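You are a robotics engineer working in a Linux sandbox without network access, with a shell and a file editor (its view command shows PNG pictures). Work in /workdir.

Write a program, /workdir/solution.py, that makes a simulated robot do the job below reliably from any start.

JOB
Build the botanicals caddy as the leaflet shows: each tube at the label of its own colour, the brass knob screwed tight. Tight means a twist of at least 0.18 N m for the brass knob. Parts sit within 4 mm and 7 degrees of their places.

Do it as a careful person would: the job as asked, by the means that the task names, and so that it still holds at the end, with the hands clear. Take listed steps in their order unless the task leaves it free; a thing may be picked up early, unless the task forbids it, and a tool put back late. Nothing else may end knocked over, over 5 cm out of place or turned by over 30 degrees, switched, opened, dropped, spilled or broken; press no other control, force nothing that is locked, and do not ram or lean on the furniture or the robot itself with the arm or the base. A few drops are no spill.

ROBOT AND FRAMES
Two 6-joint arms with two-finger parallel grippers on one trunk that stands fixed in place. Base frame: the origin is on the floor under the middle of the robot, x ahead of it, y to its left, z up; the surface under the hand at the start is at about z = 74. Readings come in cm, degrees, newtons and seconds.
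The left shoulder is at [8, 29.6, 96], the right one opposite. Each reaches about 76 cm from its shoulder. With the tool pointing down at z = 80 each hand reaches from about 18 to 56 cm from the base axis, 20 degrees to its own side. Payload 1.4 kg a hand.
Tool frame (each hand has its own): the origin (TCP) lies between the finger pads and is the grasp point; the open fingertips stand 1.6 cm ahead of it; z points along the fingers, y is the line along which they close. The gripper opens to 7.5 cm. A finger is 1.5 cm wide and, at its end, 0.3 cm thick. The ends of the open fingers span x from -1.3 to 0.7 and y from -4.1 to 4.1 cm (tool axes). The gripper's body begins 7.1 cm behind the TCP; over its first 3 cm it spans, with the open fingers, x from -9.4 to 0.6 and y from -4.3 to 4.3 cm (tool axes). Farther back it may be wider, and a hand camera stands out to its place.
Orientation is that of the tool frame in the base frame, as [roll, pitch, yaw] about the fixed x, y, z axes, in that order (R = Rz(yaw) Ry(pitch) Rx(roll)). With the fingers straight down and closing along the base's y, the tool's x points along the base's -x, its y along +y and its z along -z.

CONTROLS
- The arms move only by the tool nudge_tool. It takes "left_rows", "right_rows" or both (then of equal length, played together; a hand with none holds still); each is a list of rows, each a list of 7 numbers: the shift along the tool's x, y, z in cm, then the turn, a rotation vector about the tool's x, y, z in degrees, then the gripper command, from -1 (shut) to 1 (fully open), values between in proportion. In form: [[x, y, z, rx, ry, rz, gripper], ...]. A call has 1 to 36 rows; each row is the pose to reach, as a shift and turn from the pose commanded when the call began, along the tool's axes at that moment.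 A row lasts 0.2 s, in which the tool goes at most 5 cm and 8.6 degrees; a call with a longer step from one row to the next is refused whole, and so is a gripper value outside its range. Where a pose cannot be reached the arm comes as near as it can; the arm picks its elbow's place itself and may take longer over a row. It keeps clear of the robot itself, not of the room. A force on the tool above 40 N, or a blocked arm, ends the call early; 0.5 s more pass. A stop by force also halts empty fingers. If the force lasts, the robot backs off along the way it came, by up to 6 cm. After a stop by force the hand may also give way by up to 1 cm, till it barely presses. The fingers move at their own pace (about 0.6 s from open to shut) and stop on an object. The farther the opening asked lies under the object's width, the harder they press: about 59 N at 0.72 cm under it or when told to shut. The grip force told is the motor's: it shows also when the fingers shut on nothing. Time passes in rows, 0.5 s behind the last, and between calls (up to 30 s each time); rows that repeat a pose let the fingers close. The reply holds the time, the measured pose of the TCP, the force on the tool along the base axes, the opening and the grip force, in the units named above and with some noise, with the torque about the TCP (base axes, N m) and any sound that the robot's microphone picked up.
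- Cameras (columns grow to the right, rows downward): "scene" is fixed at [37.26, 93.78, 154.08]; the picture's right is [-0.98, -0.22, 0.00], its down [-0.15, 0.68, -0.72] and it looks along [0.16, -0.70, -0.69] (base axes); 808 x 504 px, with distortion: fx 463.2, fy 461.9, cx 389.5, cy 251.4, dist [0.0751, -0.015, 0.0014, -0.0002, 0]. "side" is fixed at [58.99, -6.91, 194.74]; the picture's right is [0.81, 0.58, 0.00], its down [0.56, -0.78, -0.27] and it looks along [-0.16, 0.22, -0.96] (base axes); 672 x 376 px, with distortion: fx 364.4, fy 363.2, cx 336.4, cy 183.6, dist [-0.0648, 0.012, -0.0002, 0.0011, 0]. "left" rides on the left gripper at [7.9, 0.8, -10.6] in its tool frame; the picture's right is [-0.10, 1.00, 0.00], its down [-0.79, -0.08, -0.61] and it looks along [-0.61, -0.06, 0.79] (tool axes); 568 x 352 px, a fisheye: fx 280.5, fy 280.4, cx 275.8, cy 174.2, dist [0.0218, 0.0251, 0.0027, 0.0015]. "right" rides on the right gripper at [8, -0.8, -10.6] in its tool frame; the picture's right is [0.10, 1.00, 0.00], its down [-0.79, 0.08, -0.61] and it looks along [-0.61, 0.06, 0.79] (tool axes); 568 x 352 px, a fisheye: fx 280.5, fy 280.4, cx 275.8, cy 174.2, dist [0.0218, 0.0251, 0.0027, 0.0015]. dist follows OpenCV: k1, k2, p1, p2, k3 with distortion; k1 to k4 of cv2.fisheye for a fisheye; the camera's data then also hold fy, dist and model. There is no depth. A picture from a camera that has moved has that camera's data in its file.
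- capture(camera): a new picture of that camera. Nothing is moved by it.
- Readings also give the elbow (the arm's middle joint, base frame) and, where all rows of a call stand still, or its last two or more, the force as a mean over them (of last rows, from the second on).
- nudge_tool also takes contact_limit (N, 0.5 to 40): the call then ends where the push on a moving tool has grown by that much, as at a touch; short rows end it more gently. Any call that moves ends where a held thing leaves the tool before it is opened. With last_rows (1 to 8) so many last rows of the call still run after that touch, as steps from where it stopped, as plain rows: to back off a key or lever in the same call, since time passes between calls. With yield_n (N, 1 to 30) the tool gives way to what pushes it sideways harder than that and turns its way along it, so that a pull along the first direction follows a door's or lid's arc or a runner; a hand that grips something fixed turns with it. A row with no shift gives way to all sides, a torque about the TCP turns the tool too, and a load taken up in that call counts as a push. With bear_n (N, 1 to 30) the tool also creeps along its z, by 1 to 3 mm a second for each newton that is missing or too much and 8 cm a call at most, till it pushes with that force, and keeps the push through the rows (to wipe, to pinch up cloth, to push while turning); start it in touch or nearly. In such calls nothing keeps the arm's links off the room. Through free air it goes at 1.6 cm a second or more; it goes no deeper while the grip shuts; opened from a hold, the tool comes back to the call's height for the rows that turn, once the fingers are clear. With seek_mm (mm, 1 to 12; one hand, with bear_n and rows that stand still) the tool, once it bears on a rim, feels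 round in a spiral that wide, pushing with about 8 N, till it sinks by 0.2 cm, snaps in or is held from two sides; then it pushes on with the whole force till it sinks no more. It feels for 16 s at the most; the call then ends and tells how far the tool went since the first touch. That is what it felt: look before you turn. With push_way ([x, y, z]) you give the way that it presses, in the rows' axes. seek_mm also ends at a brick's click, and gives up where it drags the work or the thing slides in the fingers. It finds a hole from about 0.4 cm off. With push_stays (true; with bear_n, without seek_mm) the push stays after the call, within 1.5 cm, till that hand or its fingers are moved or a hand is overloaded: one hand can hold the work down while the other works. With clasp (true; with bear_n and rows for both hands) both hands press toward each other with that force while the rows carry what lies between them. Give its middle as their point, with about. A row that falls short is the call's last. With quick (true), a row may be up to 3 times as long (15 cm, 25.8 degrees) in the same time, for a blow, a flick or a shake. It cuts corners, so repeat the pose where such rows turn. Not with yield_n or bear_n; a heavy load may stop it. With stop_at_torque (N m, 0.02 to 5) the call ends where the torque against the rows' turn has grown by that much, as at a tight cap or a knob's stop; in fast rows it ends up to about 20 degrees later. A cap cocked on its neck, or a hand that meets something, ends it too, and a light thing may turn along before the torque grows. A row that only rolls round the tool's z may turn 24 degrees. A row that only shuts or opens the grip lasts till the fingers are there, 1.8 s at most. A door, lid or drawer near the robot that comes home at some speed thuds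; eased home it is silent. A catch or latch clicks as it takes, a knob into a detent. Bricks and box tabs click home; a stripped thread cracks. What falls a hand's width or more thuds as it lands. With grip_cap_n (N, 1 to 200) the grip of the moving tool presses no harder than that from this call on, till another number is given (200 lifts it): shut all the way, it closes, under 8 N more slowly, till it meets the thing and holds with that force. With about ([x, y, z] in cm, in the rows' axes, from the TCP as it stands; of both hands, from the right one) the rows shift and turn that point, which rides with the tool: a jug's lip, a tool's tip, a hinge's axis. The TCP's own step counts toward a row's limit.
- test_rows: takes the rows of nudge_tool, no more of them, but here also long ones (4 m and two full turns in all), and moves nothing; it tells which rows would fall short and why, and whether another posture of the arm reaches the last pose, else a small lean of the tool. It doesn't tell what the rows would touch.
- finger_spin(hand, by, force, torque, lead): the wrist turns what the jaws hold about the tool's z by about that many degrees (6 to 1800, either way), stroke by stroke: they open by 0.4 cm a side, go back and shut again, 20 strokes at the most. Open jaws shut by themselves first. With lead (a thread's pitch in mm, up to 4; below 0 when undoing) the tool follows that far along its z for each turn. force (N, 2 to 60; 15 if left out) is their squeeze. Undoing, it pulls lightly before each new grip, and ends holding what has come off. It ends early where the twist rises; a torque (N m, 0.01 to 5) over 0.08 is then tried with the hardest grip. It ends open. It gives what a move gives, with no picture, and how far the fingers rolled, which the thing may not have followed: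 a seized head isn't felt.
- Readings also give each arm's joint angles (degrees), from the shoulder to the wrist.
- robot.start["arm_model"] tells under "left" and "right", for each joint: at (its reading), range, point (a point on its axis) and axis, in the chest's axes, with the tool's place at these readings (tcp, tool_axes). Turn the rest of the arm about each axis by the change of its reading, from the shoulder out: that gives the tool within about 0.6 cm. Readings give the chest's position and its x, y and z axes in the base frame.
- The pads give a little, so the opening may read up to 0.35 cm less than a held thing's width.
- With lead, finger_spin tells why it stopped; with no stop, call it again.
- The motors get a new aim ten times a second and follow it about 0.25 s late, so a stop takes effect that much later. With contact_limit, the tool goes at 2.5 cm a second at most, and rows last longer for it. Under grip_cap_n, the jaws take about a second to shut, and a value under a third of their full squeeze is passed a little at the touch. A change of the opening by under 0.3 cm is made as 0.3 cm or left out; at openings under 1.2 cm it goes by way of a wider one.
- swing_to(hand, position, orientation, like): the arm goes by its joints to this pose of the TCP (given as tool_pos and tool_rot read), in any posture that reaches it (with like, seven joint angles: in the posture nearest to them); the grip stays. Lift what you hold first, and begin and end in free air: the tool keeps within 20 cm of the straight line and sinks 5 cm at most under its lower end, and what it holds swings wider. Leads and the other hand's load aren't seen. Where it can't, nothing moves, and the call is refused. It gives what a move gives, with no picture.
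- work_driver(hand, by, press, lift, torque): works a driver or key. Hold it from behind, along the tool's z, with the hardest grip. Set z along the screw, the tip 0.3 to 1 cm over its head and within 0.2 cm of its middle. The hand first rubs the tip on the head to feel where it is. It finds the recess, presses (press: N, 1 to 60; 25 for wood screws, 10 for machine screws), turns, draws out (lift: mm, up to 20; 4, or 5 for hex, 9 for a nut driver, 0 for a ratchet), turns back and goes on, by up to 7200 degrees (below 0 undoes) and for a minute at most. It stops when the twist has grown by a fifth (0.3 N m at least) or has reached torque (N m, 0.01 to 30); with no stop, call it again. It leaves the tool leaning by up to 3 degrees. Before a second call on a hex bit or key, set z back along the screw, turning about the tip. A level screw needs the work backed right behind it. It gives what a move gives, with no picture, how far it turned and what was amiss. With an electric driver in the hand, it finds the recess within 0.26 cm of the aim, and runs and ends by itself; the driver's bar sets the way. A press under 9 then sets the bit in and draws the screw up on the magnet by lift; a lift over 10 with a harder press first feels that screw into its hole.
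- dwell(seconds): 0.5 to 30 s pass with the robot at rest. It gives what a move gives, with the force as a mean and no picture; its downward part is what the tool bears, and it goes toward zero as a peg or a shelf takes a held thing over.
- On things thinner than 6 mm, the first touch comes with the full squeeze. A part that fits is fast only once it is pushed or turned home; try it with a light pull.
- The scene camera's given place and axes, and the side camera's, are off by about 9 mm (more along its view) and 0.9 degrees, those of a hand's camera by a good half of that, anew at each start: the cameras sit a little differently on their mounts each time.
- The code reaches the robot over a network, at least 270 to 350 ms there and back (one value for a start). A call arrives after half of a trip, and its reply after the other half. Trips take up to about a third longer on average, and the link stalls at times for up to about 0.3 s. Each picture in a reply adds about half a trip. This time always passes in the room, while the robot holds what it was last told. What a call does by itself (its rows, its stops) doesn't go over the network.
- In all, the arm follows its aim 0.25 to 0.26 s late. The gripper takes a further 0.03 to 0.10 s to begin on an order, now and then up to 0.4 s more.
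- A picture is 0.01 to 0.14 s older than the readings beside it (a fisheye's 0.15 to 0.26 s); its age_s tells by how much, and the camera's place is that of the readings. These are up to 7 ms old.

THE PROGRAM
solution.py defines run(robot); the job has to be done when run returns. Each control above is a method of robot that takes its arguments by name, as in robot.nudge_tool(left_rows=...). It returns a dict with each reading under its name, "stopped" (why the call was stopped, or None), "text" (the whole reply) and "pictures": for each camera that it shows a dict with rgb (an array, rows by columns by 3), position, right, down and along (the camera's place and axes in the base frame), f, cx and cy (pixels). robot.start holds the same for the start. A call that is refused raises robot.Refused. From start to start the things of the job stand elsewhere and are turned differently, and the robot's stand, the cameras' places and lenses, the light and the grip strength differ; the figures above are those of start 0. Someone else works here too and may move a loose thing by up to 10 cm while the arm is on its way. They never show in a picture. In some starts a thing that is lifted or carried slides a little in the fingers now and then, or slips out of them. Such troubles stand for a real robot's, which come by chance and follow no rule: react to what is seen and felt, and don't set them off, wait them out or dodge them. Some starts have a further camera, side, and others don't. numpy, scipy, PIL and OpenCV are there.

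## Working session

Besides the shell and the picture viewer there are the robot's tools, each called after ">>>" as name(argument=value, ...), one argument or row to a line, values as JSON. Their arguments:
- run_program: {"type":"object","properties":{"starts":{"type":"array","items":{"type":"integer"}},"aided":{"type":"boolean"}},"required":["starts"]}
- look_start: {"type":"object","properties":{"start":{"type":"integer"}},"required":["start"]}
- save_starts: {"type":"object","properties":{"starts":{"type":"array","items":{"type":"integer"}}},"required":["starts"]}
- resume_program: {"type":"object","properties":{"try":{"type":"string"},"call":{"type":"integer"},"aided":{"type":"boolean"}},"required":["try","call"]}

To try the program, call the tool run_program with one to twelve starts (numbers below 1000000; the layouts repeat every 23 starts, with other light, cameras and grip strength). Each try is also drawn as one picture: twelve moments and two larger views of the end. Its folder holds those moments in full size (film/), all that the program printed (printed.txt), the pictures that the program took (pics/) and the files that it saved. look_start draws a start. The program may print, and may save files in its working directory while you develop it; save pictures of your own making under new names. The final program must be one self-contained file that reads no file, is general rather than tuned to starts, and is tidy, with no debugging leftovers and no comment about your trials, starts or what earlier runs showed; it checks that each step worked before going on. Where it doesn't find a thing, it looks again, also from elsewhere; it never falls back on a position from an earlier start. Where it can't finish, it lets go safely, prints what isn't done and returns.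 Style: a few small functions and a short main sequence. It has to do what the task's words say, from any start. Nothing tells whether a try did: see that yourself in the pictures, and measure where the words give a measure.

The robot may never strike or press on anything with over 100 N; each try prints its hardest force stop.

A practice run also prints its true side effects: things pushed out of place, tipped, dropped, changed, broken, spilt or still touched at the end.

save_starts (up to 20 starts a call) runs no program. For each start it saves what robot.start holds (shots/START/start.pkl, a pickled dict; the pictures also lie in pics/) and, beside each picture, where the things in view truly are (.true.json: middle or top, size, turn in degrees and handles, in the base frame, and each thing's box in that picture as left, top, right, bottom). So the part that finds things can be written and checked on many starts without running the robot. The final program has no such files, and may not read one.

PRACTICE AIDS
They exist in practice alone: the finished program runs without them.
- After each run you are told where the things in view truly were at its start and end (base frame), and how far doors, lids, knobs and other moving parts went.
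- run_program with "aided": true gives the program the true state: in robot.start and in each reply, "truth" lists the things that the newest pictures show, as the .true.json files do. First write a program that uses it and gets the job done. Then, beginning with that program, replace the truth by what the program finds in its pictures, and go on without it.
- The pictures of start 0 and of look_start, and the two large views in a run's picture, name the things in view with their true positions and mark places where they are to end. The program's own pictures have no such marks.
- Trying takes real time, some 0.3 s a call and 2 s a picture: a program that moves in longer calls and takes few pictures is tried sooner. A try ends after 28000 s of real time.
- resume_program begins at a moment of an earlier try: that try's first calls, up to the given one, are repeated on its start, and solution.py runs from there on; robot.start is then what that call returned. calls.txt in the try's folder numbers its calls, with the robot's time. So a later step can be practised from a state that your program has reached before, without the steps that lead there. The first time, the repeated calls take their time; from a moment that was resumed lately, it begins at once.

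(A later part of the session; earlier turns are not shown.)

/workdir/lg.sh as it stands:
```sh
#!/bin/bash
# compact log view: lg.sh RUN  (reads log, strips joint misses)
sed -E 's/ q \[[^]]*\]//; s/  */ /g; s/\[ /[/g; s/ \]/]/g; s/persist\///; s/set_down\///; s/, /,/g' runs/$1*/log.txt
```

```bash
cd /workdir && cat src/c_arm.py src/d_vision.py
```

```text
# ---------------------------------------------------------------- the arms

LINKS = ((Z, shift(2, 0, 0)), (Y, shift(z=26.4)), (Y, shift(z=25.22)),
         (Y, shift(z=7.4)), (X, shift()), (Z, shift(4.4, 0, 16.65)))
JOINT_RANGE = np.array([(-140, -80, 14, -70, -82, -112), (140, 112, 150, 97, 82, 112)])
PAD = shift(-0.2, 0, 0.5)
OPEN = 7.5
CRUISE = TABLE + 16.5
FRICTION = np.array([0.3, 0.7, 0.55, 0.4, 0.35, 0.25])
# How far a joint may be from its reading: a fixed offset, a share of its angle, sag per
# metre of lever, play with its last direction, and a rest that changes from pose to pose.
JOINT_DOUBT = np.array([(1.0, 1.0, 1.0, 1.8, 1.8, 2.8), (0.3, 0.4, 0.4, 0.5, 0.5, 0.5),
                        (0.0, 3.0, 3.0, 5.0, 5.0, 5.0), (0.2, 0.05, 0.05, 0.08, 0.15, 0.15),
                        (0.05, 0.05, 0.05, 0.12, 0.12, 0.12)])


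def box(xs, ys, zs):
    return [(x, y, z) for x in xs for y in ys for z in zs]


@cache
def hand_blocks(width):
    """Corners of convex blocks that cover a hand: finger ends and roots, body, wrist, camera."""
    tip, waist = box((0.6, -0.6), (0, 0.3), [1.6]), box((0.6, -2.9), (0, 0.7), [-1.3])
    end = tip + box([-1.9], (0, 0.3), [0]) + waist
    root = waist + box((0.6, -3.0), (0, 2.8), [-6.3]) + box((0.6, -6.6), (0, 1.0), [-7.1])
    fingers = [np.add(block, (0, width / 2, 0)) * (1, side, 1) for block in (end, root) for side in (1, -1)]
    return fingers + [np.array(block) for block in (
        box((-9.4, 0.8), (-4.5, 4.5), (-7.1, -13)), box((-8.5, 0.5), (-5, 5), (-13, -26)),
        box((0, 9.2), (-2.5, 2.5), (-9.8, -12.3)))]


@cache
def hand_faces(width):
    return [ConvexHull(block).equations for block in hand_blocks(width)]


def hand_gaps(points, width):
    """How far points, given in the tool's axes, are from the hand."""
    return np.min([(faces[:, :3] @ points.T + faces[:, 3:]).max(0) for faces in hand_faces(width)], 0)


class Arm:
    def __init__(self, robot, side, belief):
        self.robot, self.side, self.belief = robot, side, belief
        self.outward = 1 if side == "left" else -1
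        self.shoulder = np.add(robot.start["chest position"], (6, 30 * self.outward, 0))
        self.slot = belief.add(JOINT_DOUBT.ravel())
        self.joints, self.way = None, np.zeros(6)
        self.lag = np.array([-FRICTION, FRICTION])
        self.read(robot.start)
        self.command, self.opening = self.joints, OPEN
        self.hold, self.load = Frame(belief, PAD, parent=self), None

    def chain(self, joints):
        poses = [shift(*self.shoulder)]
        for (axis, link), angle in zip(LINKS, joints):
            poses.append(poses[-1] @ turn(axis, angle) @ link)
        return poses

    def inverse(self, pose):
        """The joint angles at which a faultless arm has its tool at this pose."""
        wrist = (pose @ inv(LINKS[5][1]))[:3, 3] - self.shoulder
        plane = turn(Z, -bearing(wrist))[:3, :3]
        wrist, axes = plane @ wrist, plane @ pose[:3, :3]
        pitch = np.arctan2(axes[X, Z], axes[Z, Z]) % (2 * np.pi)
        upper, fore, last = (link[Z, 3] for _, link in LINKS[1:4])
        reach = wrist[Z] + 1j * (wrist[X] - LINKS[0][1][X, 3]) - last * np.exp(1j * pitch)
        elbow = np.arccos(np.clip((abs(reach) ** 2 - upper ** 2 - fore ** 2) / (2 * upper * fore), -1, 1))
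        lean = np.angle(reach / (upper + fore * np.exp(1j * elbow)))
        return np.degrees([np.arctan2(plane[X, Y], plane[X, X]), lean, elbow, pitch - lean - elbow,
                           -np.arcsin(axes[Y, Z].clip(-1, 1)), np.arctan2(axes[Y, X], axes[Y, Y])])

    def read(self, reply):
        pose = shift(*reply[self.side + "_tool_pos"])
        pose[:3, :3] = Rotation.from_euler("xyz", reply[self.side + "_tool_rot"], degrees=True).as_matrix()
        joints = self.inverse(pose)
        if self.joints is not None:
            moved = joints - self.joints
            self.way = np.clip(self.way + moved / 0.2, -1, 1)
            keep = np.exp(-norm(moved) / 40)
            self.belief.fade(self.slot[-6:], keep, JOINT_DOUBT[-1] * np.sqrt(1 - keep ** 2))
        self.joints, self.width, self.reply = joints, reply[self.side + "_width"], reply
        poses = self.chain(joints)
        weight = carry(poses[-1], (-3, 0, -10))
        self.levers = np.array([np.cross(weight - pose[:3, 3], (0, 0, -0.01)) @ pose[:3, axis]
                                for pose, (axis, _) in zip(poses, LINKS)])

    def slots(self):
        return self.slot

    def faults(self, errors):
        """By how much the joints truly stand off their readings."""
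        causes = [np.ones(6), np.radians(self.joints - (0, 40, 90, 20, 0, 0)),
                  self.levers - (0, 0.35, 0.2, 0, 0, 0), self.way, np.ones(6)]
        return (errors[self.slot].reshape(-1, 6) * causes).sum(0)

    def pose(self, errors=None):
        return self.chain(self.joints + self.faults(self.belief.mean if errors is None else errors))[-1]

    def hides(self, eye, points):
        """Which of the points lie behind this hand, leaving out its camera."""
        local = inv(self.pose())
        points, eye = carry(local, points), carry(local, eye)
        hidden = np.zeros(len(points), bool)
        for faces in hand_faces(self.width)[:-1]:
            gap = points @ faces[:, :3].T + faces[:, 3] - 0.15
            rate = (eye - points) @ faces[:, :3].T + 1e-9
            enter = np.where(rate < 0, -gap / rate, 0).max(1)
            hidden |= enter < np.where(rate > 0, -gap / rate, 1).min(1)
        return hidden

    def send(self, commands, **options):
        """Play joint commands, a row each, and tell whether all of them ran."""
        for first in range(0, len(commands), 36):
            batch, back = commands[first:first + 36], inv(self.chain(self.command)[-1])
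            rows = [[*to_step(back @ self.chain(row)[-1]), 2 * self.opening / OPEN - 1] for row in batch]
            self.read(self.robot.nudge_tool(**{self.side + "_rows": np.array(rows).tolist()}, **options))
            cut = self.reply["stopped"] or "out of reach" in self.reply["text"]
            self.command = self.joints if cut else batch[-1]
            if self.load and self.width < 1.5:
                raise Trouble(f"the {self.load.name} is not in the fingers")
            if cut:
                return False
        return True

    def drive(self, aims, free=True, **options):
        """Bring the joints to these readings, leading each by the lag that friction gives it.

        The lags are learnt from moves that end in free air.
        """
        last, lead, way, commands = self.joints, self.command - self.joints, np.zeros(6), []
        for aim in aims:
            moving = abs(aim - last) > 0.05
            way, last = np.where(moving, aim - last, way), np.where(moving, aim, last)
            lead = lead + (np.select([way < 0, way > 0], self.lag, lead) - lead).clip(-1, 1)
            commands.append(last + lead)
        done = self.send(commands, **options)
        if done and free:
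            seen = (self.command - self.joints).clip(-2.5, 2.5)
            self.lag += 0.85 * (seen - self.lag) * [way < 0, way > 0]
        return done

    def follow(self, poses, **options):
        faults = self.faults(self.belief.mean)
        return self.drive([self.inverse(pose) - faults for pose in poses], **options)

    def move(self, goal, pace=1.0, **options):
        return self.follow(between(self.pose(), goal, pace), **options)

    def trim(self, frame, spot, within=0.05):
        """Bring a frame that rides on the hand over a spot, with the wrist alone, which moves finest."""
        for _ in range(4):
            miss = (spot - frame.pose()[:3, 3])[:2]
            if norm(miss) < within:
                break
            sweeps = [np.cross(pose[:3, axis], frame.pose()[:3, 3] - pose[:3, 3])[:2]
                      for pose, axis in zip(self.chain(self.inverse(self.pose()))[3:], (Y, X))]
            change = np.degrees(np.linalg.lstsq(np.transpose(sweeps), miss, rcond=0.1)[0]).clip(-2, 2)
            self.drive([self.joints + np.r_[0, 0, 0, change, 0]] * 2)

    def grip(self, opening):
        self.opening = opening
        self.send([self.command])

    def overhead(self, pose):
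        """The pose lifted till hand and load pass over everything, tipped up if that is out of reach."""
        corners = np.vstack(hand_blocks(self.width))
        if self.load:
            corners = np.r_[corners, carry(inv(self.pose()), self.load.skin())]
        heading = turn(Z, bearing(pose[:3, 3] - self.shoulder))
        for tip in range(0, 25, 3):
            high = pose.copy()
            high[:3, :3] = (heading @ turn(Y, -tip) @ heading.T @ pose)[:3, :3]
            high[Z, 3] += max(CRUISE - carry(high, corners)[:, Z].min(), 0)
            joints = self.inverse(high)
            if joints[2] > 24 and joints[3] < 92:
                break
        return high

    def travel(self, goal):
        """Go up, across and down to the goal."""
        stops = [self.pose(), self.overhead(self.pose()), self.overhead(goal), goal]
        if not self.follow([pose for a, b in zip(stops, stops[1:]) for pose in between(a, b, 2.5)]):
            raise Trouble(f"the {self.side} arm was stopped on its way")

    def strain(self, pose, width, obstacles, rise=0):
        """What a pose and a rise from it cost: little where easy and clear, infinity where impossible."""
        if rise:
            return self.strain(pose, width, obstacles) + self.strain(shift(z=rise) @ pose, width, obstacles)
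        joints = self.inverse(pose)
        if (joints < JOINT_RANGE[0]).any() or (joints > JOINT_RANGE[1]).any():
            return np.inf
        room = min(hand_gaps(carry(inv(pose), obstacles), width).min(),
                   carry(pose, np.vstack(hand_blocks(width)))[:, Z].min() - TABLE)
        if room < 0.1:
            return np.inf
        elbow = max(50 - joints[2], joints[2] - 125, 0)
        return (elbow / 15) ** 2 + (joints[4] / 40) ** 2 + (joints[5] / 60) ** 2 + (max(1.3 - room, 0) / 0.35) ** 2


# ---------------------------------------------------------------- seeing

TABLE_TOP = np.arange(16, 86, 0.4)[:, None] + 1j * np.arange(-56, 68, 0.4)


def sample(field, pixels):
    pixels = np.atleast_2d(pixels).astype(np.complex64)
    return cv2.remap(field, pixels.real.copy(), pixels.imag.copy(), cv2.INTER_LINEAR)


def jacobian(pose_of, errors, slots):
    """How a pose moves, in its own axes, with each of the errors."""
    back, columns = inv(pose_of(errors)), np.zeros((6, len(errors)))
    for index in slots:
        nudged = errors.copy()
        nudged[index] += 1e-3
        change = back @ pose_of(nudged) * 1e3
        columns[:, index] = *change[:3, 3], *np.degrees(change[(2, 0, 1), (1, 2, 0)])
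    return columns


class View:
    """One picture. Pixels are complex numbers: column + 1j * row."""

    def __init__(self, camera, picture):
        self.camera, self.lens = camera, picture
        self.image = cv2.GaussianBlur(np.asarray(picture["rgb"], np.float32), (0, 0), 0.6)
        slope = (cv2.Sobel(self.image, -1, 1, 0) + 1j * cv2.Sobel(self.image, -1, 0, 1)) / 8
        tensor = (slope ** 2).sum(2)
        tensor /= abs(tensor) + 12 + 4 * np.median(abs(tensor))
        self.grain = np.dstack([tensor.real, tensor.imag])
        table = self.pixels(raised(TABLE_TOP[::8, ::8].ravel(), TABLE))
        shades = sample(self.image, table[self.shows(table)] if self.shows(table).any() else table)[0] + 1
        plain = np.ptp(shades, axis=1) / shades.max(1) + 0.5 * (abs(shades[:, 1] - 150) > 75)
        self.grey = np.median(shades[plain <= max(plain.min(), 0.25)], 0)
        self.hsv = cv2.cvtColor(self.image / self.grey, cv2.COLOR_RGB2HSV)
        self.hsv[..., 0] = (self.hsv[..., 0] + 180) % 360 - 180

    def project(self, points):
        """Pixels of points given in the camera's axes."""
        lens, k, spot = self.lens, np.r_[self.lens.get("dist", ()), np.zeros(5)], flat(points) + 1e-9
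        angle = np.arctan2(abs(spot), points[..., Z])
        if lens.get("model") == "fisheye":
            spot *= angle * np.polyval([*k[3::-1], 1], np.minimum(angle, 1.3) ** 2) / abs(spot)
        else:
            spot *= np.tan(np.minimum(angle, 1.4)) / abs(spot)
            square, skew = np.minimum(abs(spot) ** 2, 2), k[3] + 1j * k[2]
            spot = spot * (np.polyval([k[4], k[1], k[0], 1], square) + 2 * (spot * skew.conjugate()).real) + skew * square
        return spot.real * lens["f"] + lens["cx"] + 1j * (spot.imag * lens.get("fy", lens["f"]) + lens["cy"])

    def pixels(self, points):
        return self.project(carry(inv(self.camera.pose()), points))

    def tinted(self, colour, points):
        """Whether the picture has this colour at each of these points, from 0 to 1."""
        low, high = COLOURS[colour][::2], COLOURS[colour][1::2]
        return sample(np.float32(((self.hsv >= low) & (self.hsv <= high)).all(2)), self.pixels(points))

    def shows(self, pixels):
        rows, columns = self.image.shape[:2]
        return (abs(pixels.real - columns / 2) < columns / 2 - 5) & (abs(pixels.imag - rows / 2) < rows / 2 - 5)

    def trace(self, pose, outline):
        """An outline's pixels, their normals, and how they move with the six steps of its pose."""
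        points, axes = outline[:, :3], np.eye(3)
        ways = [outline[:, 3:], *axes, *(np.radians(np.cross(axis, points)) for axis in axes)]
        pixels = self.project(carry(pose, points))
        along, *motion = [(self.project(carry(pose, points + 0.01 * way)) - pixels) * 100 for way in ways]
        return pixels, 1j * np.exp(1j * np.angle(along)), np.array(motion).T

    def match(self, pixels, normals, blur=0.5):
        """How well the picture's edges run along these pixels, from -1 to 1."""
        grain = sample(cv2.GaussianBlur(self.grain, (0, 0), blur), pixels)
        return (flat(grain) / normals ** 2).real.mean(1)

    def search(self, pose, outline, spread):
        """The step of the pose, within its spread, that best lays the outline on edges."""
        pixels, normals, motion = self.trace(pose, outline[::len(outline) // 200 + 1])
        root = np.linalg.cholesky(spread)
        motion = motion @ root
        sizes, modes = np.linalg.eigh((motion.conj().T @ motion).real / len(pixels))
        sizes, chance, best = np.sqrt(abs(sizes) + 1e-6), np.random.default_rng(0), np.zeros((1, 6))
        radius = 1.4 * sizes.max()
        while radius > 0.6:
            count = 4000 if radius > 6 else 800
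            tries = best[np.arange(count) % len(best)]
            tries[len(best):] += chance.normal(size=(count - len(best), 6)) * np.minimum(radius / sizes, 1.4) @ modes.T
            blur = max(radius / 7, 0.7)
            score = self.match(pixels + tries @ motion.T, normals, blur) * np.hypot(1, blur)
            best = tries[np.argsort(0.006 * (tries ** 2).sum(1) - score)[:40]]
            radius *= 0.55
        return root @ best[0]

    def edges(self, pixels, normals, reach):
        """How far along each normal the next clear edge lies, and whether there is one."""
        steps = np.arange(-reach - 1, reach + 1.1, 0.25)
        strip = sample(self.image, pixels[:, None] + normals[:, None] * steps)
        slope, steps = norm(strip[:, 6:] - strip[:, :-6], axis=2), steps[4:-4]
        before, here, after = slope[:, :-2], slope[:, 1:-1], slope[:, 2:]
        peaks = np.where((here >= before) & (here > after) & (here > 7), here / (1 + (2 * steps / reach) ** 2), 0)
        pick = np.arange(len(pixels)), peaks.argmax(1)
        fine = (before - after)[pick] / np.minimum((before - 2 * here + after)[pick], -1e-6) / 8
        return steps[pick[1]] + fine.clip(-0.2, 0.2), peaks[pick] > 0
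```

```bash
cd /workdir && cat src/e_world.py
```

```text
SEEN = 0.33


class World:
    """The arms, cameras and parts, and the looking that keeps the belief about them true."""

    def __init__(self, robot):
        self.robot, self.belief = robot, Belief()
        self.arms = {side: Arm(robot, side, self.belief) for side in ("left", "right")}
        self.cameras = {}
        for name, picture in robot.start["pictures"].items():
            pose, arm = shift(*picture["position"]), self.arms.get(name)
            axes = np.transpose([picture["right"], picture["down"], picture["along"]])
            pose[:3, :3] = Rotation.from_matrix(axes).as_matrix()
            if arm:
                self.cameras[name] = Frame(self.belief, inv(arm.pose()) @ pose, np.full(6, 0.5), arm)
            else:
                self.cameras[name] = Frame(self.belief, pose, (0.9, 0.9, 1.5, 0.8, 0.8, 0.8))
        self.base = Part(self.belief, "base", BASE, "marble")
        self.plate = Part(self.belief, "guide plate", PLATE, "bamboo")
        self.sleeves = [Part(self.belief, name, SLEEVE, "walnut") for name in ("lower sleeve", "upper sleeve")]
        self.tubes = [Part(self.belief, colour + " tube", TUBE, colour) for colour in LABELS]
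        self.knob = Part(self.belief, "knob", KNOB, "brass")
        self.parts = [self.base, self.plate, *self.tubes, *self.sleeves, self.knob]

    def other(self, arm):
        return self.arms["right" if arm.side == "left" else "left"]

    def known(self):
        return [part for part in self.parts if part.anchor is not None and (part.parent or part).anchor is not None]

    def capture(self, *names):
        return [View(self.cameras[name], self.robot.capture(camera=name)["pictures"][name]) for name in names]

    def in_sight(self, view, points):
        camera = view.camera.pose()
        clear = view.shows(view.project(carry(inv(camera), points)))
        for thing in [*self.arms.values(), *self.known()]:
            clear[clear] = ~thing.hides(camera[:3, 3], points[clear])
        return clear

    def outline(self, view, part):
        outline = part.outline((inv(part.pose()) @ view.camera.pose())[:3, 3])
        if isinstance(part, Fingers):
            return outline
        return outline[self.in_sight(view, carry(part.pose(), outline[:, :3]))]

    def paint(self, view, part):
        """How far the part shows its own colour where it is thought to be, from 0 to 1."""
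        if part not in self.parts[1:]:
            return 1
        radius, bottom, top = part.shape.drums[part.shape.painted]
        middle = (bottom + top) / 2
        spots = circle(4, top) if radius > RING else np.r_[circle(0.6 * radius, top), circle(radius, middle)]
        spots, centre = carry(part.pose(), spots[:, :3]), carry(part.pose(), (0, 0, middle))
        spots = spots[self.in_sight(view, spots)]
        return min(3 * view.tinted(part.colour, 0.7 * spots + 0.3 * centre).mean(), 1) if len(spots) > 3 else 0.7

    def fit(self, view, part):
        """Fit the part to the view and tell how well it matches (None: it is out of sight).

        The belief takes the fit in only where the match is good.
        """
        def relative(errors):
            return inv(view.camera.pose(errors)) @ part.pose(errors)

        belief, slots = self.belief, np.setxor1d(view.camera.slots(), part.slots())
        prior = belief.mean
        for reach in (None, 2.5, 2.0, 1.5):
            outline, pose = self.outline(view, part), relative(belief.mean)
            if len(outline) < 15:
                belief.mean = prior
                return None
            effect = jacobian(relative, belief.mean, slots)
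            gain = belief.cov @ effect.T
            spread = effect @ gain + 1e-8 * np.eye(6)
            if reach is None:
                belief.mean = prior + gain @ np.linalg.solve(spread, view.search(pose, outline, spread))
                continue
            pixels, normals, motion = view.trace(pose, outline)
            offsets, found = view.edges(pixels, normals, reach)
            slopes, scale = (motion / normals[:, None]).real, abs(motion[:, :3]).mean()
            share = min(scale / 25, 25 / len(outline)) / (0.3 + 0.015 * scale) ** 2
            weighted = slopes.T * share * found / (1 + (2.5 * offsets / reach) ** 2)
            damping = inv(np.eye(6) + weighted @ slopes @ spread)
            pull = damping @ weighted @ (offsets + slopes @ effect @ (belief.mean - prior))
            belief.mean = prior + gain @ pull
        match = view.match(pixels, normals)[0] * self.paint(view, part) - 0.004 * pull @ spread @ pull
        if match >= SEEN:
            cov = belief.cov - gain @ damping @ weighted @ slopes @ gain.T
            belief.cov = (cov + cov.T) / 2
        else:
            belief.mean = prior
        return match

    def track(self, views, part):
        """Follow a part that may have shifted a little, and tell how well it matches at best."""
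        loose, drift = part, np.array([1, 1, 0, 0, 0, 5 * bool(part.shape.hole)]) * 0.02
        if part.parent not in (None, self.base):
            loose, drift = part.parent, np.array([1, 0.2, 1, 2, 10, 2]) * 0.025
        before, tries = self.belief.state, []
        for scale, handicap in ((1, 0), (25, 0.04)):
            self.belief.state = before
            loose.doubt(drift * scale)
            matches = [match for view in views if (match := self.fit(view, part)) is not None] or [0]
            tries.append((np.mean(matches) - handicap, max(matches), self.belief.state))
        _, match, self.belief.state = max(tries, key=lambda entry: entry[0])
        if match < SEEN:
            self.belief.state = before
        return match >= SEEN

    def look(self, cameras, *parts):
        """Take pictures and follow these parts in them."""
        views = self.capture(*cameras)
        for part in parts:
            if not self.track(views, part):
                raise Trouble(f"the {part.name} is not where it should be")

    def guesses(self, views, part, last=None):
        """Votes and resting poses for the part, at the lone patches of its colour in the views."""
        marker, lift = (self.plate, STACK[1]) if self.plate.parent is part else (part, 0)
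        radius, bottom, top = marker.shape.drums[marker.shape.painted]
        foot, votes = TABLE + 0.6 * (part.shape is TUBE), 0
        level = raised(TABLE_TOP, foot + lift + (bottom + top) / 2)
        steps = np.arange(-int(2.5 * radius + 8), int(2.5 * radius + 9)) * 0.4
        beyond = abs(steps[:, None] + 1j * steps) - radius
        inside, around = (np.float32(zone) / zone.sum() for zone in (beyond < 0, abs(beyond - 2.2) < 1))
        for view in views:
            patch = view.tinted(marker.colour, level)
            lone = (cv2.filter2D(patch, -1, inside) - 1.8 * cv2.filter2D(patch, -1, around)).clip(0, 1)
            votes += lone * (1 if part.shape is TUBE else cv2.filter2D(view.tinted("grey", level), -1, around) ** 2)
        if last is not None:
            votes *= np.exp(-abs(TABLE_TOP - flat(last[:, 3])) / 60)
        for _ in range(6):
            spot = TABLE_TOP.flat[votes.argmax()]
            if votes.max() > 0.08:
                yield votes.max(), shift(spot.real, spot.imag, foot) @ turn(Z, 0 if last is None else bearing(last[:, X]))
            votes[abs(TABLE_TOP - spot) < radius + 1] = 0

    def crowded(self, part):
        """Whether the part would stand where another one does."""
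        return any(norm((other.pose() - part.pose())[:2, 3]) < other.shape.drums[0][0] + 1
                   for other in self.known() if other is not part and other.parent is None)

    def find(self, views, part):
        """Look for the part all over the table; it counts as found where two views show it."""
        sigma = (2, 2, 0.05, 0.05, 0.05, 18) if part.shape.hole else (0.6, 0.6, 0.05, 0.3, 0.3, 0)
        before, best = self.belief.state, (1.0, None, self.belief.state)
        for votes, guess in list(self.guesses(views, part, part.pose() if part.anchor is not None else None)):
            self.belief.state = before
            part.put(guess, sigma)
            matches = [match for view in views if (match := self.fit(view, part) or 0) >= SEEN]
            if len(matches) > 1 and sum(matches) + votes > best[0] and not self.crowded(part):
                best = sum(matches) + votes, guess, self.belief.state
        _, part.anchor, self.belief.state = best
        if part is self.base and part.anchor is not None and not self.read_labels(views):
            part.anchor = None

    def read_labels(self, views):
        """Turn the base's axes so that its wells lie at the labels in their order, if these are clear."""
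        strip = np.add.outer((8.1, 8.55, 9.0), 1j * np.linspace(-2, 2, 9)).ravel()
        spots = carry(self.base.pose(), raised(np.outer(WELLS / RING, strip).ravel(), BASE_TOP))
        tints = 0
        for view in views:
            hue, depth, _ = cv2.cvtColor(sample(view.image, view.pixels(spots)) / view.grey, cv2.COLOR_RGB2HSV)[0].T
            tints += (np.exp(1j * np.radians(hue)) * depth * self.in_sight(view, spots)).reshape(len(WELLS), -1).mean(1)
        wanted = np.exp(1j * np.radians([np.mean(COLOURS[colour][:2]) for colour in LABELS]))
        votes = [np.vdot(wanted - wanted.mean(), np.roll(tints, -step)).real for step in range(len(WELLS))]
        self.base.renumber(np.argmax(votes))
        return max(votes) > 1.3 * sorted(votes)[-2] + 0.1

    def obstacles(self, arm, *but):
        """Points on everything that this arm has to keep clear of, with room around the other hand."""
        around = np.array(box(range(-12, 13, 2), range(-10, 11, 2), range(-28, 5, 2)))
        around = around[abs(hand_gaps(around, OPEN) - 1.5) < 1]
        parts = [part.skin() for part in self.known() if part not in but]
        return np.vstack([carry(self.other(arm).pose(), around), *parts])
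```

```bash
cd /workdir && cat src/f_job.py src/z_dev.py
```

```text
# ---------------------------------------------------------------- looking around

# Places for a hand to look from: ahead of, outward from and above its shoulder, heading, tilt.
LOOKOUTS = ((22, 2, 1, -12, 12), (26, -8, 6, -15, 32), (20, -10, -2, -35, 0), (26, 14, 4, 5, 24))
# Places to see the caddy from: heading, tilt, distance from the rod, height over the table.
BEARINGS = ((35, 25, 20, 24), (10, 40, 14, 19), (75, 20, 10, 24), (35, 35, 6, 19))
WATCH = (68, 35, 18, 18.5)


def hand_pose(heading, tilt):
    """The tool with its pads at the origin, tilted from straight down toward the heading."""
    return turn(Z, heading) @ turn(Y, 180 - tilt) @ inv(PAD)


def go_lookout(arm, place=LOOKOUTS[0]):
    ahead, out, above, heading, tilt = place
    spot = arm.shoulder + (ahead, out * arm.outward, above)
    arm.travel(arm.overhead(shift(*spot) @ hand_pose(heading * arm.outward, tilt)))


def go_watch(world, arm, place=WATCH):
    heading, tilt, distance, height = place
    spot = shift(*world.base.pose()[:3, 3]) @ turn(Z, -heading * arm.outward) @ shift(-distance, 0, height)
    goal = arm.overhead(spot @ hand_pose(0, tilt))
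    if norm((goal - arm.pose())[:, 3]) > 2:
        arm.opening = OPEN
        arm.travel(goal)


def survey(world, parts):
    """Check that these parts are where they were, and look from several places for those that aren't."""
    lost = set()
    for place in LOOKOUTS:
        for arm in world.arms.values():
            go_lookout(arm, place)
        views = world.capture(*sorted(world.cameras, key=lambda name: name in world.arms))
        lost = [part for part in parts if part not in world.known() or not world.track(views, part)]
        for part in lost:
            world.find(views, part)
        if all(part.anchor is not None for part in lost):
            return


def take_bearing(world, arm, place):
    """Look at the base from one more place, to learn the errors of the arm and its camera."""
    if world.base.anchor is None:
        raise Trouble("the base is nowhere to be seen")
    go_watch(world, arm, place)
    world.look([arm.side], world.base)


def get_bearings(world):
    for side, arm in world.arms.items():
        view = View(world.cameras[side], world.robot.start["pictures"][side])
        world.fit(view, Fingers(world.belief, np.eye(4), parent=arm))
    survey(world, [world.base])
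    for arm in world.arms.values():
        for place in BEARINGS:
            persist(world, world.base, take_bearing, arm, place)
        go_lookout(arm)
    survey(world, world.parts)


def persist(world, part, step, *details):
    """Do a step with a part; where it fails, see what has changed and try again."""
    for _ in range(5):
        try:
            return step(world, *details)
        except Trouble as trouble:
            print(f"Looking again: {trouble}.")
        for arm in world.arms.values():
            if arm.load and arm.width < 1.5:
                let_go(world, arm, part.seat)
        loose = [other for other in world.known() if other.parent is None]
        held = [arm.load for arm in world.arms.values()]
        survey(world, [other for other in world.parts if other in [world.base, part, *loose] and other not in held])
    return step(world, *details)


# ---------------------------------------------------------------- moving the parts

SPINS = [turn(Z, SECTOR * step / 6) for step in range(6 * len(WELLS))]


def plan(world, arm, part, obstacles):
    """The cost of the best grasp for both taking and seating the part, and that grasp in its axes."""
    seat, best = world.base.pose() @ part.seat, (np.inf, None)
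    for tips in (0, 1):
        for tilt in range(10, 71, 5):
            grasp = shift(z=part.shape.grip + 0.5 * tips) @ hand_pose(0, tilt) @ shift(z=-0.5 * tips)
            pick = [arm.strain(part.pose() @ spin @ grasp, part.girth + 2.2, obstacles, 3) for spin in SPINS]
            place = [arm.strain(seat @ spin @ grasp, part.girth + 1, obstacles, part.mouths[0] + 1) for spin in SPINS]
            place = np.tile(np.reshape(place, (-1, 6)).min(0), len(WELLS)) if part.shape.hole else min(place)
            costs = np.add(pick, place) + ((tilt - 35) / 20) ** 2
            if costs.min() < best[0]:
                best = costs.min(), SPINS[costs.argmin()] @ grasp
        if best[0] < 40:
            break
    return best[0] + 40 * tips, best[1]


def pick_up(world, arm, part):
    """Close in on the part, looking on the way, take it and lift it."""
    grasp = plan(world, arm, part, world.obstacles(arm, part))[1]
    if grasp is None:
        raise Trouble(f"the {part.name} is out of reach")
    arm.opening = part.girth + 2.2
    arm.travel(shift(z=4) @ part.pose() @ grasp @ shift(z=-2.5))
    world.look([arm.side], part)
    arm.move(shift(z=1.5) @ part.pose() @ grasp)
    world.look([arm.side], part)
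    arm.move(part.pose() @ grasp, 0.4)
    arm.trim(arm.hold, (part.pose() @ grasp @ PAD)[:3, 3], 0.15)
    held, arm.origin = inv(arm.pose() @ PAD) @ part.pose() @ shift(z=part.shape.grip), arm.pose()
    arm.grip(0)
    # The closing pads centre the part and square it to themselves.
    held[Y, 3] = 0
    squaring = to_pose(np.r_[0, 0, 0, np.degrees(np.cross(held[:3, Z], held[:3, Z] * (1, 0, 1)))])
    arm.hold.put(PAD, (0.12, 0.02, 0.12, 0.7, 1.0, 1.0), arm)
    part.put(squaring @ held @ shift(z=-part.shape.grip), parent=arm.hold)
    arm.load = part
    arm.move(shift(z=3) @ arm.pose(), 0.5)


def lower(arm, goal, height, pace, **options):
    """Move the held part to this height above the goal, and tell the height that it got to."""
    arm.move(goal @ shift(z=height) @ inv(arm.load.pose()) @ arm.pose(), pace, **options)
    return (inv(goal) @ arm.load.pose())[Z, 3]


def enter(world, arm, seat, mouth):
    """Lower the held part through a mouth so high over its seat, trying again if it stands on the rim."""
    marks = [part for part in (world.base, world.plate) if world.base in (part, part.parent)]
    for _ in range(4):
        lower(arm, world.base.pose() @ seat, mouth + 1.0, 0.4)
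        world.look(world.arms, *marks, arm.load)
        goal = world.base.pose() @ seat
        lower(arm, goal, mouth + 0.4, 0.2)
        arm.trim(arm.load, goal[:3, 3])
        if lower(arm, goal, mouth - 1.2, 0.2, free=False) < mouth - 0.4:
            return
        lower(arm, goal, mouth + 1.8, 0.5)
    raise Trouble(f"the {arm.load.name} doesn't go in")


def let_go(world, arm, seat):
    part, arm.load = arm.load, None
    arm.grip(part.girth + 1)
    arm.hold.put(PAD, parent=arm)
    part.put(seat, (0.1, 0.1, 0.2, 1.5, 1.5, 2 * bool(part.shape.hole)), world.base)
    arm.move(shift(z=3) @ arm.pose(), 0.7)


def set_down(world, arm):
    """Carry the held part to the caddy, put it in its seat and let go."""
    part, obstacles = arm.load, world.obstacles(arm, arm.load)
    grasp = inv(part.pose()) @ arm.pose()
    seats = [part.seat @ spin for spin in SPINS[::6 if part.shape.hole else 1]]
    costs = [arm.strain(world.base.pose() @ seat @ grasp, part.girth + 1, obstacles, part.mouths[0] + 1) for seat in seats]
    if min(costs) == np.inf:
        raise Trouble(f"the place of the {part.name} is out of reach")
    seat = seats[np.argmin(costs)]
    arm.travel(world.base.pose() @ seat @ shift(z=part.mouths[0] + 2.2) @ grasp)
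    world.look(world.arms, world.base, part)
    for mouth in part.mouths:
        enter(world, arm, seat, mouth)
    lower(arm, world.base.pose() @ seat, 0, 0.6, free=False)
    let_go(world, arm, seat)
    world.look(world.arms, world.base, part)


def in_place(world, part):
    if part.parent is not world.base:
        return False
    off = inv(world.base.pose() @ part.anchor) @ part.pose()
    middle = (0, 0, part.shape.drums[-1][2] / 2)
    return norm(carry(off, middle) - middle) < 0.55 and norm(to_step(off)[3:]) < 6


def install(world, arm, part):
    if part not in world.known() or world.base.anchor is None:
        raise Trouble(f"the {part.name} or the base is nowhere to be seen")
    if not in_place(world, part):
        go_watch(world, world.other(arm))
        if not arm.load:
            pick_up(world, arm, part)
        set_down(world, arm)
    if not in_place(world, part):
        raise Trouble(f"the {part.name} doesn't sit right")


def urgency(world, arm, tube, tubes):
    """How much harder this tube would be to put in last than now."""
    if tube.anchor is None:
        return -np.inf
    others = [other.skin(world.base.pose() @ other.seat) for other in tubes if other is not tube]
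    last = plan(world, arm, tube, np.vstack([world.obstacles(arm, *tubes), *others]))[0]
    return min(last, 200) - plan(world, arm, tube, world.obstacles(arm, tube))[0]


# ---------------------------------------------------------------- the knob

def widest_swing(world, arm):
    """The tilt and the run of headings, clockwise, with which the hand can turn the knob farthest."""
    obstacles, best = world.obstacles(arm, world.knob), (0, [])
    obstacles = obstacles[abs(flat(obstacles - world.base.pose()[:3, 3])) > 2]
    centre = shift(*carry(world.base.pose(), (0, 0, THREAD_START + KNOB.grip)))
    for tilt in range(20, 66, 5):
        run = []
        for heading in bearing(centre[:3, 3] - arm.shoulder) + np.arange(56, -57, -4):
            run = run + [heading] if arm.strain(centre @ hand_pose(heading, tilt), 5.0, obstacles) < 4 else []
            best = max(best, (tilt, run), key=lambda swing: len(swing[1]))
    return best


def tighten(world, arm):
    tilt, headings = widest_swing(world, arm)
    height = THREAD_START
    for stroke in range(26):
        centre = shift(*carry(world.base.pose(), (0, 0, height + KNOB.grip)))
        swing = [centre @ hand_pose(heading, tilt) for heading in headings]
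        arm.grip(5.0)
        arm.follow(swing[::-1]) if stroke else arm.travel(swing[0])
        arm.move(swing[0])
        arm.grip(0)
        if not arm.follow(swing, free=False, stop_at_torque=0.3):
            break
        height = max(height - 0.125 * np.ptp(headings) / 360, STACK[3])
    arm.grip(5.0)
    arm.move(shift(z=4) @ arm.pose())
    world.knob.put(shift(z=height), (0.05, 0.05, 0.3, 0.5, 0.5, 0), world.base)
    world.look(world.arms, world.base, world.knob)


def run(robot):
    world = World(robot)
    left, right = world.arms.values()
    get_bearings(world)
    sleeves = sorted(world.sleeves, key=lambda part: -norm(part.pose()[:3, 3] - left.shoulder))
    for part, height in zip((sleeves[0], world.plate, sleeves[1]), STACK):
        part.assign(shift(z=height), ROD_TOP)
        persist(world, part, install, left, part)
    go_watch(world, left)
    tubes = list(world.tubes)
    for tube, well in zip(tubes, WELLS):
        tube.assign(shift(well.real, well.imag, WELL_FLOOR), STACK[1] + PLATE.drums[0][2], BASE_TOP)
    while tubes:
        tube = max(tubes, key=lambda tube: urgency(world, right, tube, tubes))
        persist(world, tube, install, right, tube)
        tubes.remove(tube)
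    world.knob.assign(shift(z=THREAD_START), ROD_TOP)
    persist(world, world.knob, install, left, world.knob)
    go_lookout(right)
    tighten(world, left)
    go_lookout(left)
    world.look(world.cameras, *world.parts)


# ================================================================ development logging
import pickle, sys, time, traceback
np.set_printoptions(suppress=True, precision=2, linewidth=200)
class Dev:
    out = None; events = []; world = None; truth = []; t = 0; n = 0; replies = []; m = []
def log(*a): print('%4d %6.1f' % (Dev.n, Dev.t), *a, file=Dev.out, flush=True)
def stack():
    f = sys._getframe(2); L = []
    while f and f.f_code.co_name != 'run':
        if not f.f_code.co_name.startswith(('_', '<')) and f.f_code.co_name not in ('drive', 'follow', 'send', 'install'): L.append(f.f_code.co_name)
        f = f.f_back
    return '/'.join(L[::-1])
class Spy:
    def __init__(s, r): s.r = r; s.start = r.start; s.Refused = r.Refused
    def __getattr__(s, name):
        def _call(**kw):
            o = getattr(s.r, name)(**kw); Dev.n += 1; Dev.t = o.get('t', Dev.t)
            slim = dict(o, pictures={k: dict(p, rgb=None) for k, p in o['pictures'].items()}, n=Dev.n)
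            if name == 'capture': Dev.events.append(('capture', slim)); note_truth(o)
            else: Dev.replies.append(slim)
            return o
        return _call
def note_truth(o):
    new = o.get('truth') or []
    Dev.truth = new + [t for t in Dev.truth if not any(t['name'] == u['name'] for u in new)]
def true_of(part):
    key = {'base': 'caddy base', 'guide plate': 'guide plate', 'knob': 'brass knob'}.get(part.name) or ('walnut sleeve' if 'sleeve' in part.name else part.colour + '-capped')
    c = carry(part.pose(), (0, 0, {'knob': 3.55}.get(part.name, part.shape.drums[-1][2]) / 2))
    L = [t for t in Dev.truth if key in t['name']]
    return c, (min(L, key=lambda t: norm(c - t['centre'])) if L else None)
def describe(part):
    if part not in Dev.world.known(): return 'unknown'
    c, t = true_of(part); P = part.pose(); s = 'at %s tilt %.1f' % (c, np.degrees(np.arccos(min(P[2, 2], 1))))
    if t:
        e = c - t['centre']; b = Dev.world.base
        if part is not b and b.anchor is not None and true_of(b)[1]: e = e - true_of(b)[0] + true_of(b)[1]['centre']
        s += ' | err %s tt %s' % (e, t.get('tilt'))
        if part.shape.hole: s += ' yawerr %.1f' % ((bearing(P[:3, 0]) - t['yaw'] + 90 + SECTOR / 2) % SECTOR - SECTOR / 2)
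    return s
_send = Arm.send
def _logged_send(self, commands, **kw):
    Dev.replies = []; where = stack(); aim = getattr(self, 'aim', None); self.aim = None
    try: return _send(self, commands, **kw)
    finally:
        Dev.events.append(('send', self.side, where, Dev.replies)); o = self.reply; h = self.side
        e = '' if aim is None else 'miss %s q %s' % (self.chain(self.joints)[-1][:3, 3] - self.chain(aim)[-1][:3, 3], (self.joints - aim).round(1))
        log(h[0], where, len(commands), self.pose()[:3, 3].round(1), e, 'F', o[h + '_force'], o[h + '_moment'], 'w', o[h + '_width'])
        ex = [l for r in Dev.replies for l in r['text'].split('\n') if not l.startswith(('t:', 'left_', 'right_', 'chest')) and 'joints allow a turn' not in l and l.strip()]
        if ex or o['stopped']: log('   !!', o['stopped'], ex)
Arm.send = _logged_send
_drive = Arm.drive
def _logged_drive(self, aims, *a, **kw):
    self.aim = aims[-1]; return _drive(self, aims, *a, **kw)
Arm.drive = _logged_drive
_fit = World.fit
def _logged_fit(self, view, part, *a, **kw):
    m = _fit(self, view, part, *a, **kw); where = stack()
    Dev.m.append('-' if m is None else '%.2f' % m)
    if 'find' not in where and 'track' not in where:
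        cam = [k for k, c in self.cameras.items() if c is view.camera][0]
        log('   fit', cam, getattr(part, 'name', 'fingers'), m if m is None else round(m, 2), describe(part) if isinstance(part, Part) else self.belief.mean[view.camera.slot])
    return m
World.fit = _logged_fit
_track = World.track
def _logged_track(self, views, part, *a, **kw):
    Dev.m = []; ok = _track(self, views, part, *a, **kw); log('   track', part.name, 'ok' if ok else 'LOST', ' '.join(Dev.m), describe(part)); return ok
World.track = _logged_track
_find = World.find
def _logged_find(self, views, part, *a, **kw):
    def find(): return _find(self, views, part, *a, **kw)
    ok = find(); log('   find', part.name, describe(part)); return ok
World.find = _logged_find
_init = World.__init__
def _logged_init(self, robot): Dev.world = self; _init(self, robot)
World.__init__ = _logged_init
_plan = plan
def plan(world, arm, part, *a, **kw):
    r = _plan(world, arm, part, *a, **kw)
    if 'urgency' in stack(): return r
    log('PLAN', arm.side, part.name, 'cost %.1f' % r[0], '' if r[1] is None else 'tilt %.0f' % np.degrees(np.arccos(-r[1][2, 2]))); return r
def _trouble(self, *a): log('TROUBLE', *a)
Trouble.__init__ = _trouble
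_run = run
def run(robot):
    Dev.out = open('log.txt', 'w'); Dev.events = []; Dev.n = 0; note_truth(robot.start); t0 = time.process_time()
    try: _run(Spy(robot))
    except Exception: log(traceback.format_exc()); print(traceback.format_exc()[-100:])
    finally:
        for a in Dev.world.arms.values(): log('errors', a.side, Dev.world.belief.mean[a.slot], 'lag', a.lag.ravel())
        log('END cpu %.0f' % (time.process_time() - t0))
        pickle.dump((robot.start, Dev.events), open('events.pkl', 'wb'))
```

```bash
cd /workdir && ls runs/ && ls runs/008_start9* && ./lg.sh 008_start9 | grep -A200 "tighten" | cut -c1-200 | awk 'NR<12 || NR>62' | head -50
```

```text
003_start1
004_start1
005_start1
005_start2
005_start3
005_start4
006_start2
007_start2
007_start4
008_start2
008_start4
008_start9
calls.txt
events.pkl
film
film.png
log.txt
pics
printed.txt
solution.py
 471 925.7 l tighten/grip 1 [56.1 4.2 94.8] F [0.4,-0.4,-1.3] [-0.04,-0.03,-0.01] w 4.99
 472 931.2 l tighten/travel 22 [55.5 4.3 90.8] miss [0.18 0.08 0.45] F [0.7,-0.9,-0.4] [0.06,0.01,0.02] w 4.99
 473 932.8 l tighten/move 3 [55.1 3.9 90.4] miss [0.05 -0.09 0.04] F [0.3,0.3,0.6] [-0.02,-0.01,-0.04] w 4.99
 474 934.6 l tighten/grip 1 [55. 4.1 90.3] F [-4.3,2.9,0.3] [0.0,-0.05,-0.02] w 3.12
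 475 941.7 l tighten 29 [55.4 5. 90.2] miss [0.05 0.32 -0.04] F [-9.1,3.2,0.0] [-0.17,-0.22,0.07] w 3.1
 476 943.4 l tighten/grip 1 [55.4 5. 90.2] F [-0.2,-0.6,-0.4] [-0.01,0.01,0.01] w 4.99
 477 950.0 l tighten 29 [55. 4.2 90.3] miss [-0.12 0.05 0.01] F [-8.1,7.2,-1.5] [-0.06,0.02,-0.07] w 4.99
 478 951.7 l tighten/move 3 [55.5 3.6 90.6] miss [0.44 -0.4 0.22] F [7.5,-5.3,1.3] [0.01,0.11,0.03] w 4.99
 479 953.5 l tighten/grip 1 [55.2 4.2 90.4] F [2.0,-1.3,-0.4] [0.08,0.12,-0.05] w 3.1
 480 960.6 l tighten 29 [55.5 4.8 90.3] miss [0.09 0.06 0.] F [-10.4,3.6,-0.4] [-0.21,-0.23,0.1] w 3.1
 481 962.8 l tighten/grip 1 [55.5 4.8 90.4] F [0.9,-1.0,-0.3] [0.01,0.02,-0.01] w 4.99
 533 1163.8 l tighten/move 3 [54.9 4. 89.7] miss [-0.1 -0.07 -0.1] F [5.2,-3.1,0.6] [0.0,0.02,-0.03] w 4.99
 534 1165.5 l tighten/grip 1 [54.8 4.1 89.7] F [0.5,0.8,-0.5] [0.14,0.11,0.02] w 3.12
 535 1174.6 l tighten 29 [55.3 5.1 89.7] miss [-0.03 0.41 -0.2] F [-6.5,2.3,0.3] [-0.03,0.14,0.04] w 3.1
 536 1176.2 l tighten/grip 1 [55.3 5.1 89.7] F [-0.8,0.9,0.0] [0.02,-0.01,0.01] w 4.99
 537 1182.9 l tighten 29 [55.1 4.2 89.9] miss [-0.05 -0.01 0.] F [-6.0,5.3,-1.5] [-0.08,-0.02,-0.07] w 4.99
 538 1184.4 l tighten/move 3 [55.3 4. 89.9] miss [0.12 -0.03 -0.07] F [-6.0,6.1,-1.4] [-0.07,0.03,-0.06] w 4.99
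 539 1186.3 l tighten/grip 1 [55.1 4.2 89.9] F [0.0,1.4,1.6] [0.07,0.2,-0.01] w 3.1
 540 1193.3 l tighten 29 [55.4 4.9 89.8] miss [0.05 0.23 0.07] F [-6.7,2.9,0.3] [-0.18,0.23,0.09] w 3.1
 541 1195.0 l tighten/grip 1 [55.4 5. 89.8] F [-0.3,-0.1,-0.6] [-0.01,0.0,0.03] w 4.99
 542 1201.7 l tighten 29 [55. 4.3 89.7] miss [-0.08 0.1 -0.06] F [-6.9,6.2,-2.4] [-0.05,-0.01,-0.04] w 4.99
 543 1203.2 l tighten/move 3 [55.2 4. 90.] miss [0.02 -0.01 0.04] F [-7.6,6.4,-2.4] [-0.05,0.0,-0.06] w 4.99
 544 1205.0 l tighten/grip 1 [55. 4.2 89.9] F [0.2,0.5,0.8] [0.06,0.33,0.0] w 3.1
 545 1214.5 l tighten 29 [55.4 4.9 89.8] miss [0.04 0.27 0.08] F [-9.7,2.6,0.6] [-0.21,-0.18,0.03] w 3.1
 546 1216.2 l tighten/grip 1 [55.4 5. 89.9] F [-0.2,-1.1,-0.5] [-0.02,0.01,0.0] w 4.99
 547 1222.9 l tighten 29 [55. 4.2 89.8] miss [-0.06 -0.03 0.03] F [-6.2,5.4,-1.8] [-0.02,0.01,-0.06] w 4.99
 548 1224.4 l tighten/move 3 [55.1 4.1 89.9] miss [0. 0.06 0.01] F [-7.5,5.7,-2.4] [-0.05,-0.02,-0.04] w 4.99
 549 1226.1 l tighten/grip 1 [55. 4.2 89.9] F [-7.2,3.9,1.1] [-0.17,-0.25,-0.03] w 3.1
 550 1233.2 l tighten 29 [55.3 4.9 89.8] miss [0.04 0.24 0.13] F [-5.3,1.9,0.5] [-0.1,0.02,0.07] w 3.1
 551 1235.3 l tighten/grip 1 [55.4 5. 89.8] F [-0.4,-0.7,-0.2] [0.02,-0.02,0.0] w 4.99
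 552 1242.0 l tighten 29 [55. 4.2 89.7] miss [-0.05 -0.01 0.01] F [-5.7,5.4,-0.5] [-0.05,0.04,-0.05] w 4.99
 553 1243.5 l tighten/move 3 [55.2 3.9 89.8] miss [0.04 -0.11 -0.11] F [-3.3,3.5,-0.3] [-0.05,0.0,-0.03] w 4.99
 554 1244.7 l tighten/grip 1 [55. 4.2 89.7] F [-4.9,3.8,0.6] [0.1,0.05,-0.01] w 3.1
 555 1253.5 l tighten 29 [55.4 5. 89.6] miss [0.1 0.3 -0.03] F [-7.8,3.0,-0.7] [-0.18,-0.13,0.11] w 3.1
 556 1255.6 l tighten/grip 1 [55.4 5. 89.6] F [-0.9,-0.9,-0.3] [0.0,0.03,0.04] w 4.99
 557 1262.3 l tighten 29 [55.2 4.2 89.7] miss [0.07 0.03 0.05] F [-2.5,2.6,-0.5] [0.01,0.01,-0.06] w 4.99
 558 1263.8 l tighten/move 3 [55.2 4. 89.9] miss [0.09 -0.02 0.07] F [-6.4,5.8,-1.8] [-0.05,-0.02,-0.03] w 4.99
 559 1265.6 l tighten/grip 1 [55.1 4.2 89.9] F [-3.0,4.7,0.9] [-0.1,0.1,-0.02] w 3.1
 560 1273.0 l tighten 29 [55.4 4.8 89.7] miss [0.05 0.14 0.16] F [-5.0,2.0,-0.4] [-0.11,0.18,0.07] w 3.1
 561 1274.7 l tighten/grip 1 [55.4 4.9 89.8] F [0.5,-0.2,0.8] [0.0,-0.01,0.01] w 4.99
 562 1281.4 l tighten 29 [55. 4.2 89.6] miss [-0.1 0.09 -0.08] F [-6.3,6.2,-1.8] [-0.06,0.01,-0.03] w 4.99
 563 1282.9 l tighten/move 3 [55.1 4. 89.7] miss [0.03 -0.06 0.04] F [-2.9,3.6,-0.7] [-0.01,0.02,-0.04] w 4.99
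 564 1284.7 l tighten/grip 1 [55. 4.2 89.7] F [4.0,-1.3,3.8] [-0.02,0.27,0.01] w 3.1
 565 1291.8 l tighten 29 [55.4 4.9 89.5] miss [0.08 0.26 -0.] F [-11.0,3.2,0.1] [-0.18,-0.34,0.05] w 3.1
 566 1293.9 l tighten/grip 1 [55.4 4.9 89.6] F [-0.5,-0.5,0.1] [0.01,-0.02,-0.01] w 4.99
 567 1300.5 l tighten 29 [55. 4.3 89.6] miss [-0.15 0.16 0.01] F [-7.3,6.9,-1.1] [-0.07,-0.02,-0.08] w 4.99
 568 1302.0 l tighten/move 3 [55.2 3.9 89.7] miss [0.14 -0.13 -0.04] F [-2.6,2.3,0.4] [-0.03,0.05,-0.04] w 4.99
 569 1303.7 l tighten/grip 1 [55. 4.2 89.7] F [0.2,0.7,1.4] [-0.03,0.18,-0.07] w 3.1
 570 1312.8 l tighten 29 [55.5 4.8 89.6] miss [0.16 0.06 0.05] F [-2.1,-0.1,-0.8] [0.08,0.19,0.41] w 3.1
 571 1314.1 l tighten/grip 1 [55.5 4.7 89.6] F [-5.9,0.6,-1.4] [0.04,-0.05,0.04] w 4.99
```

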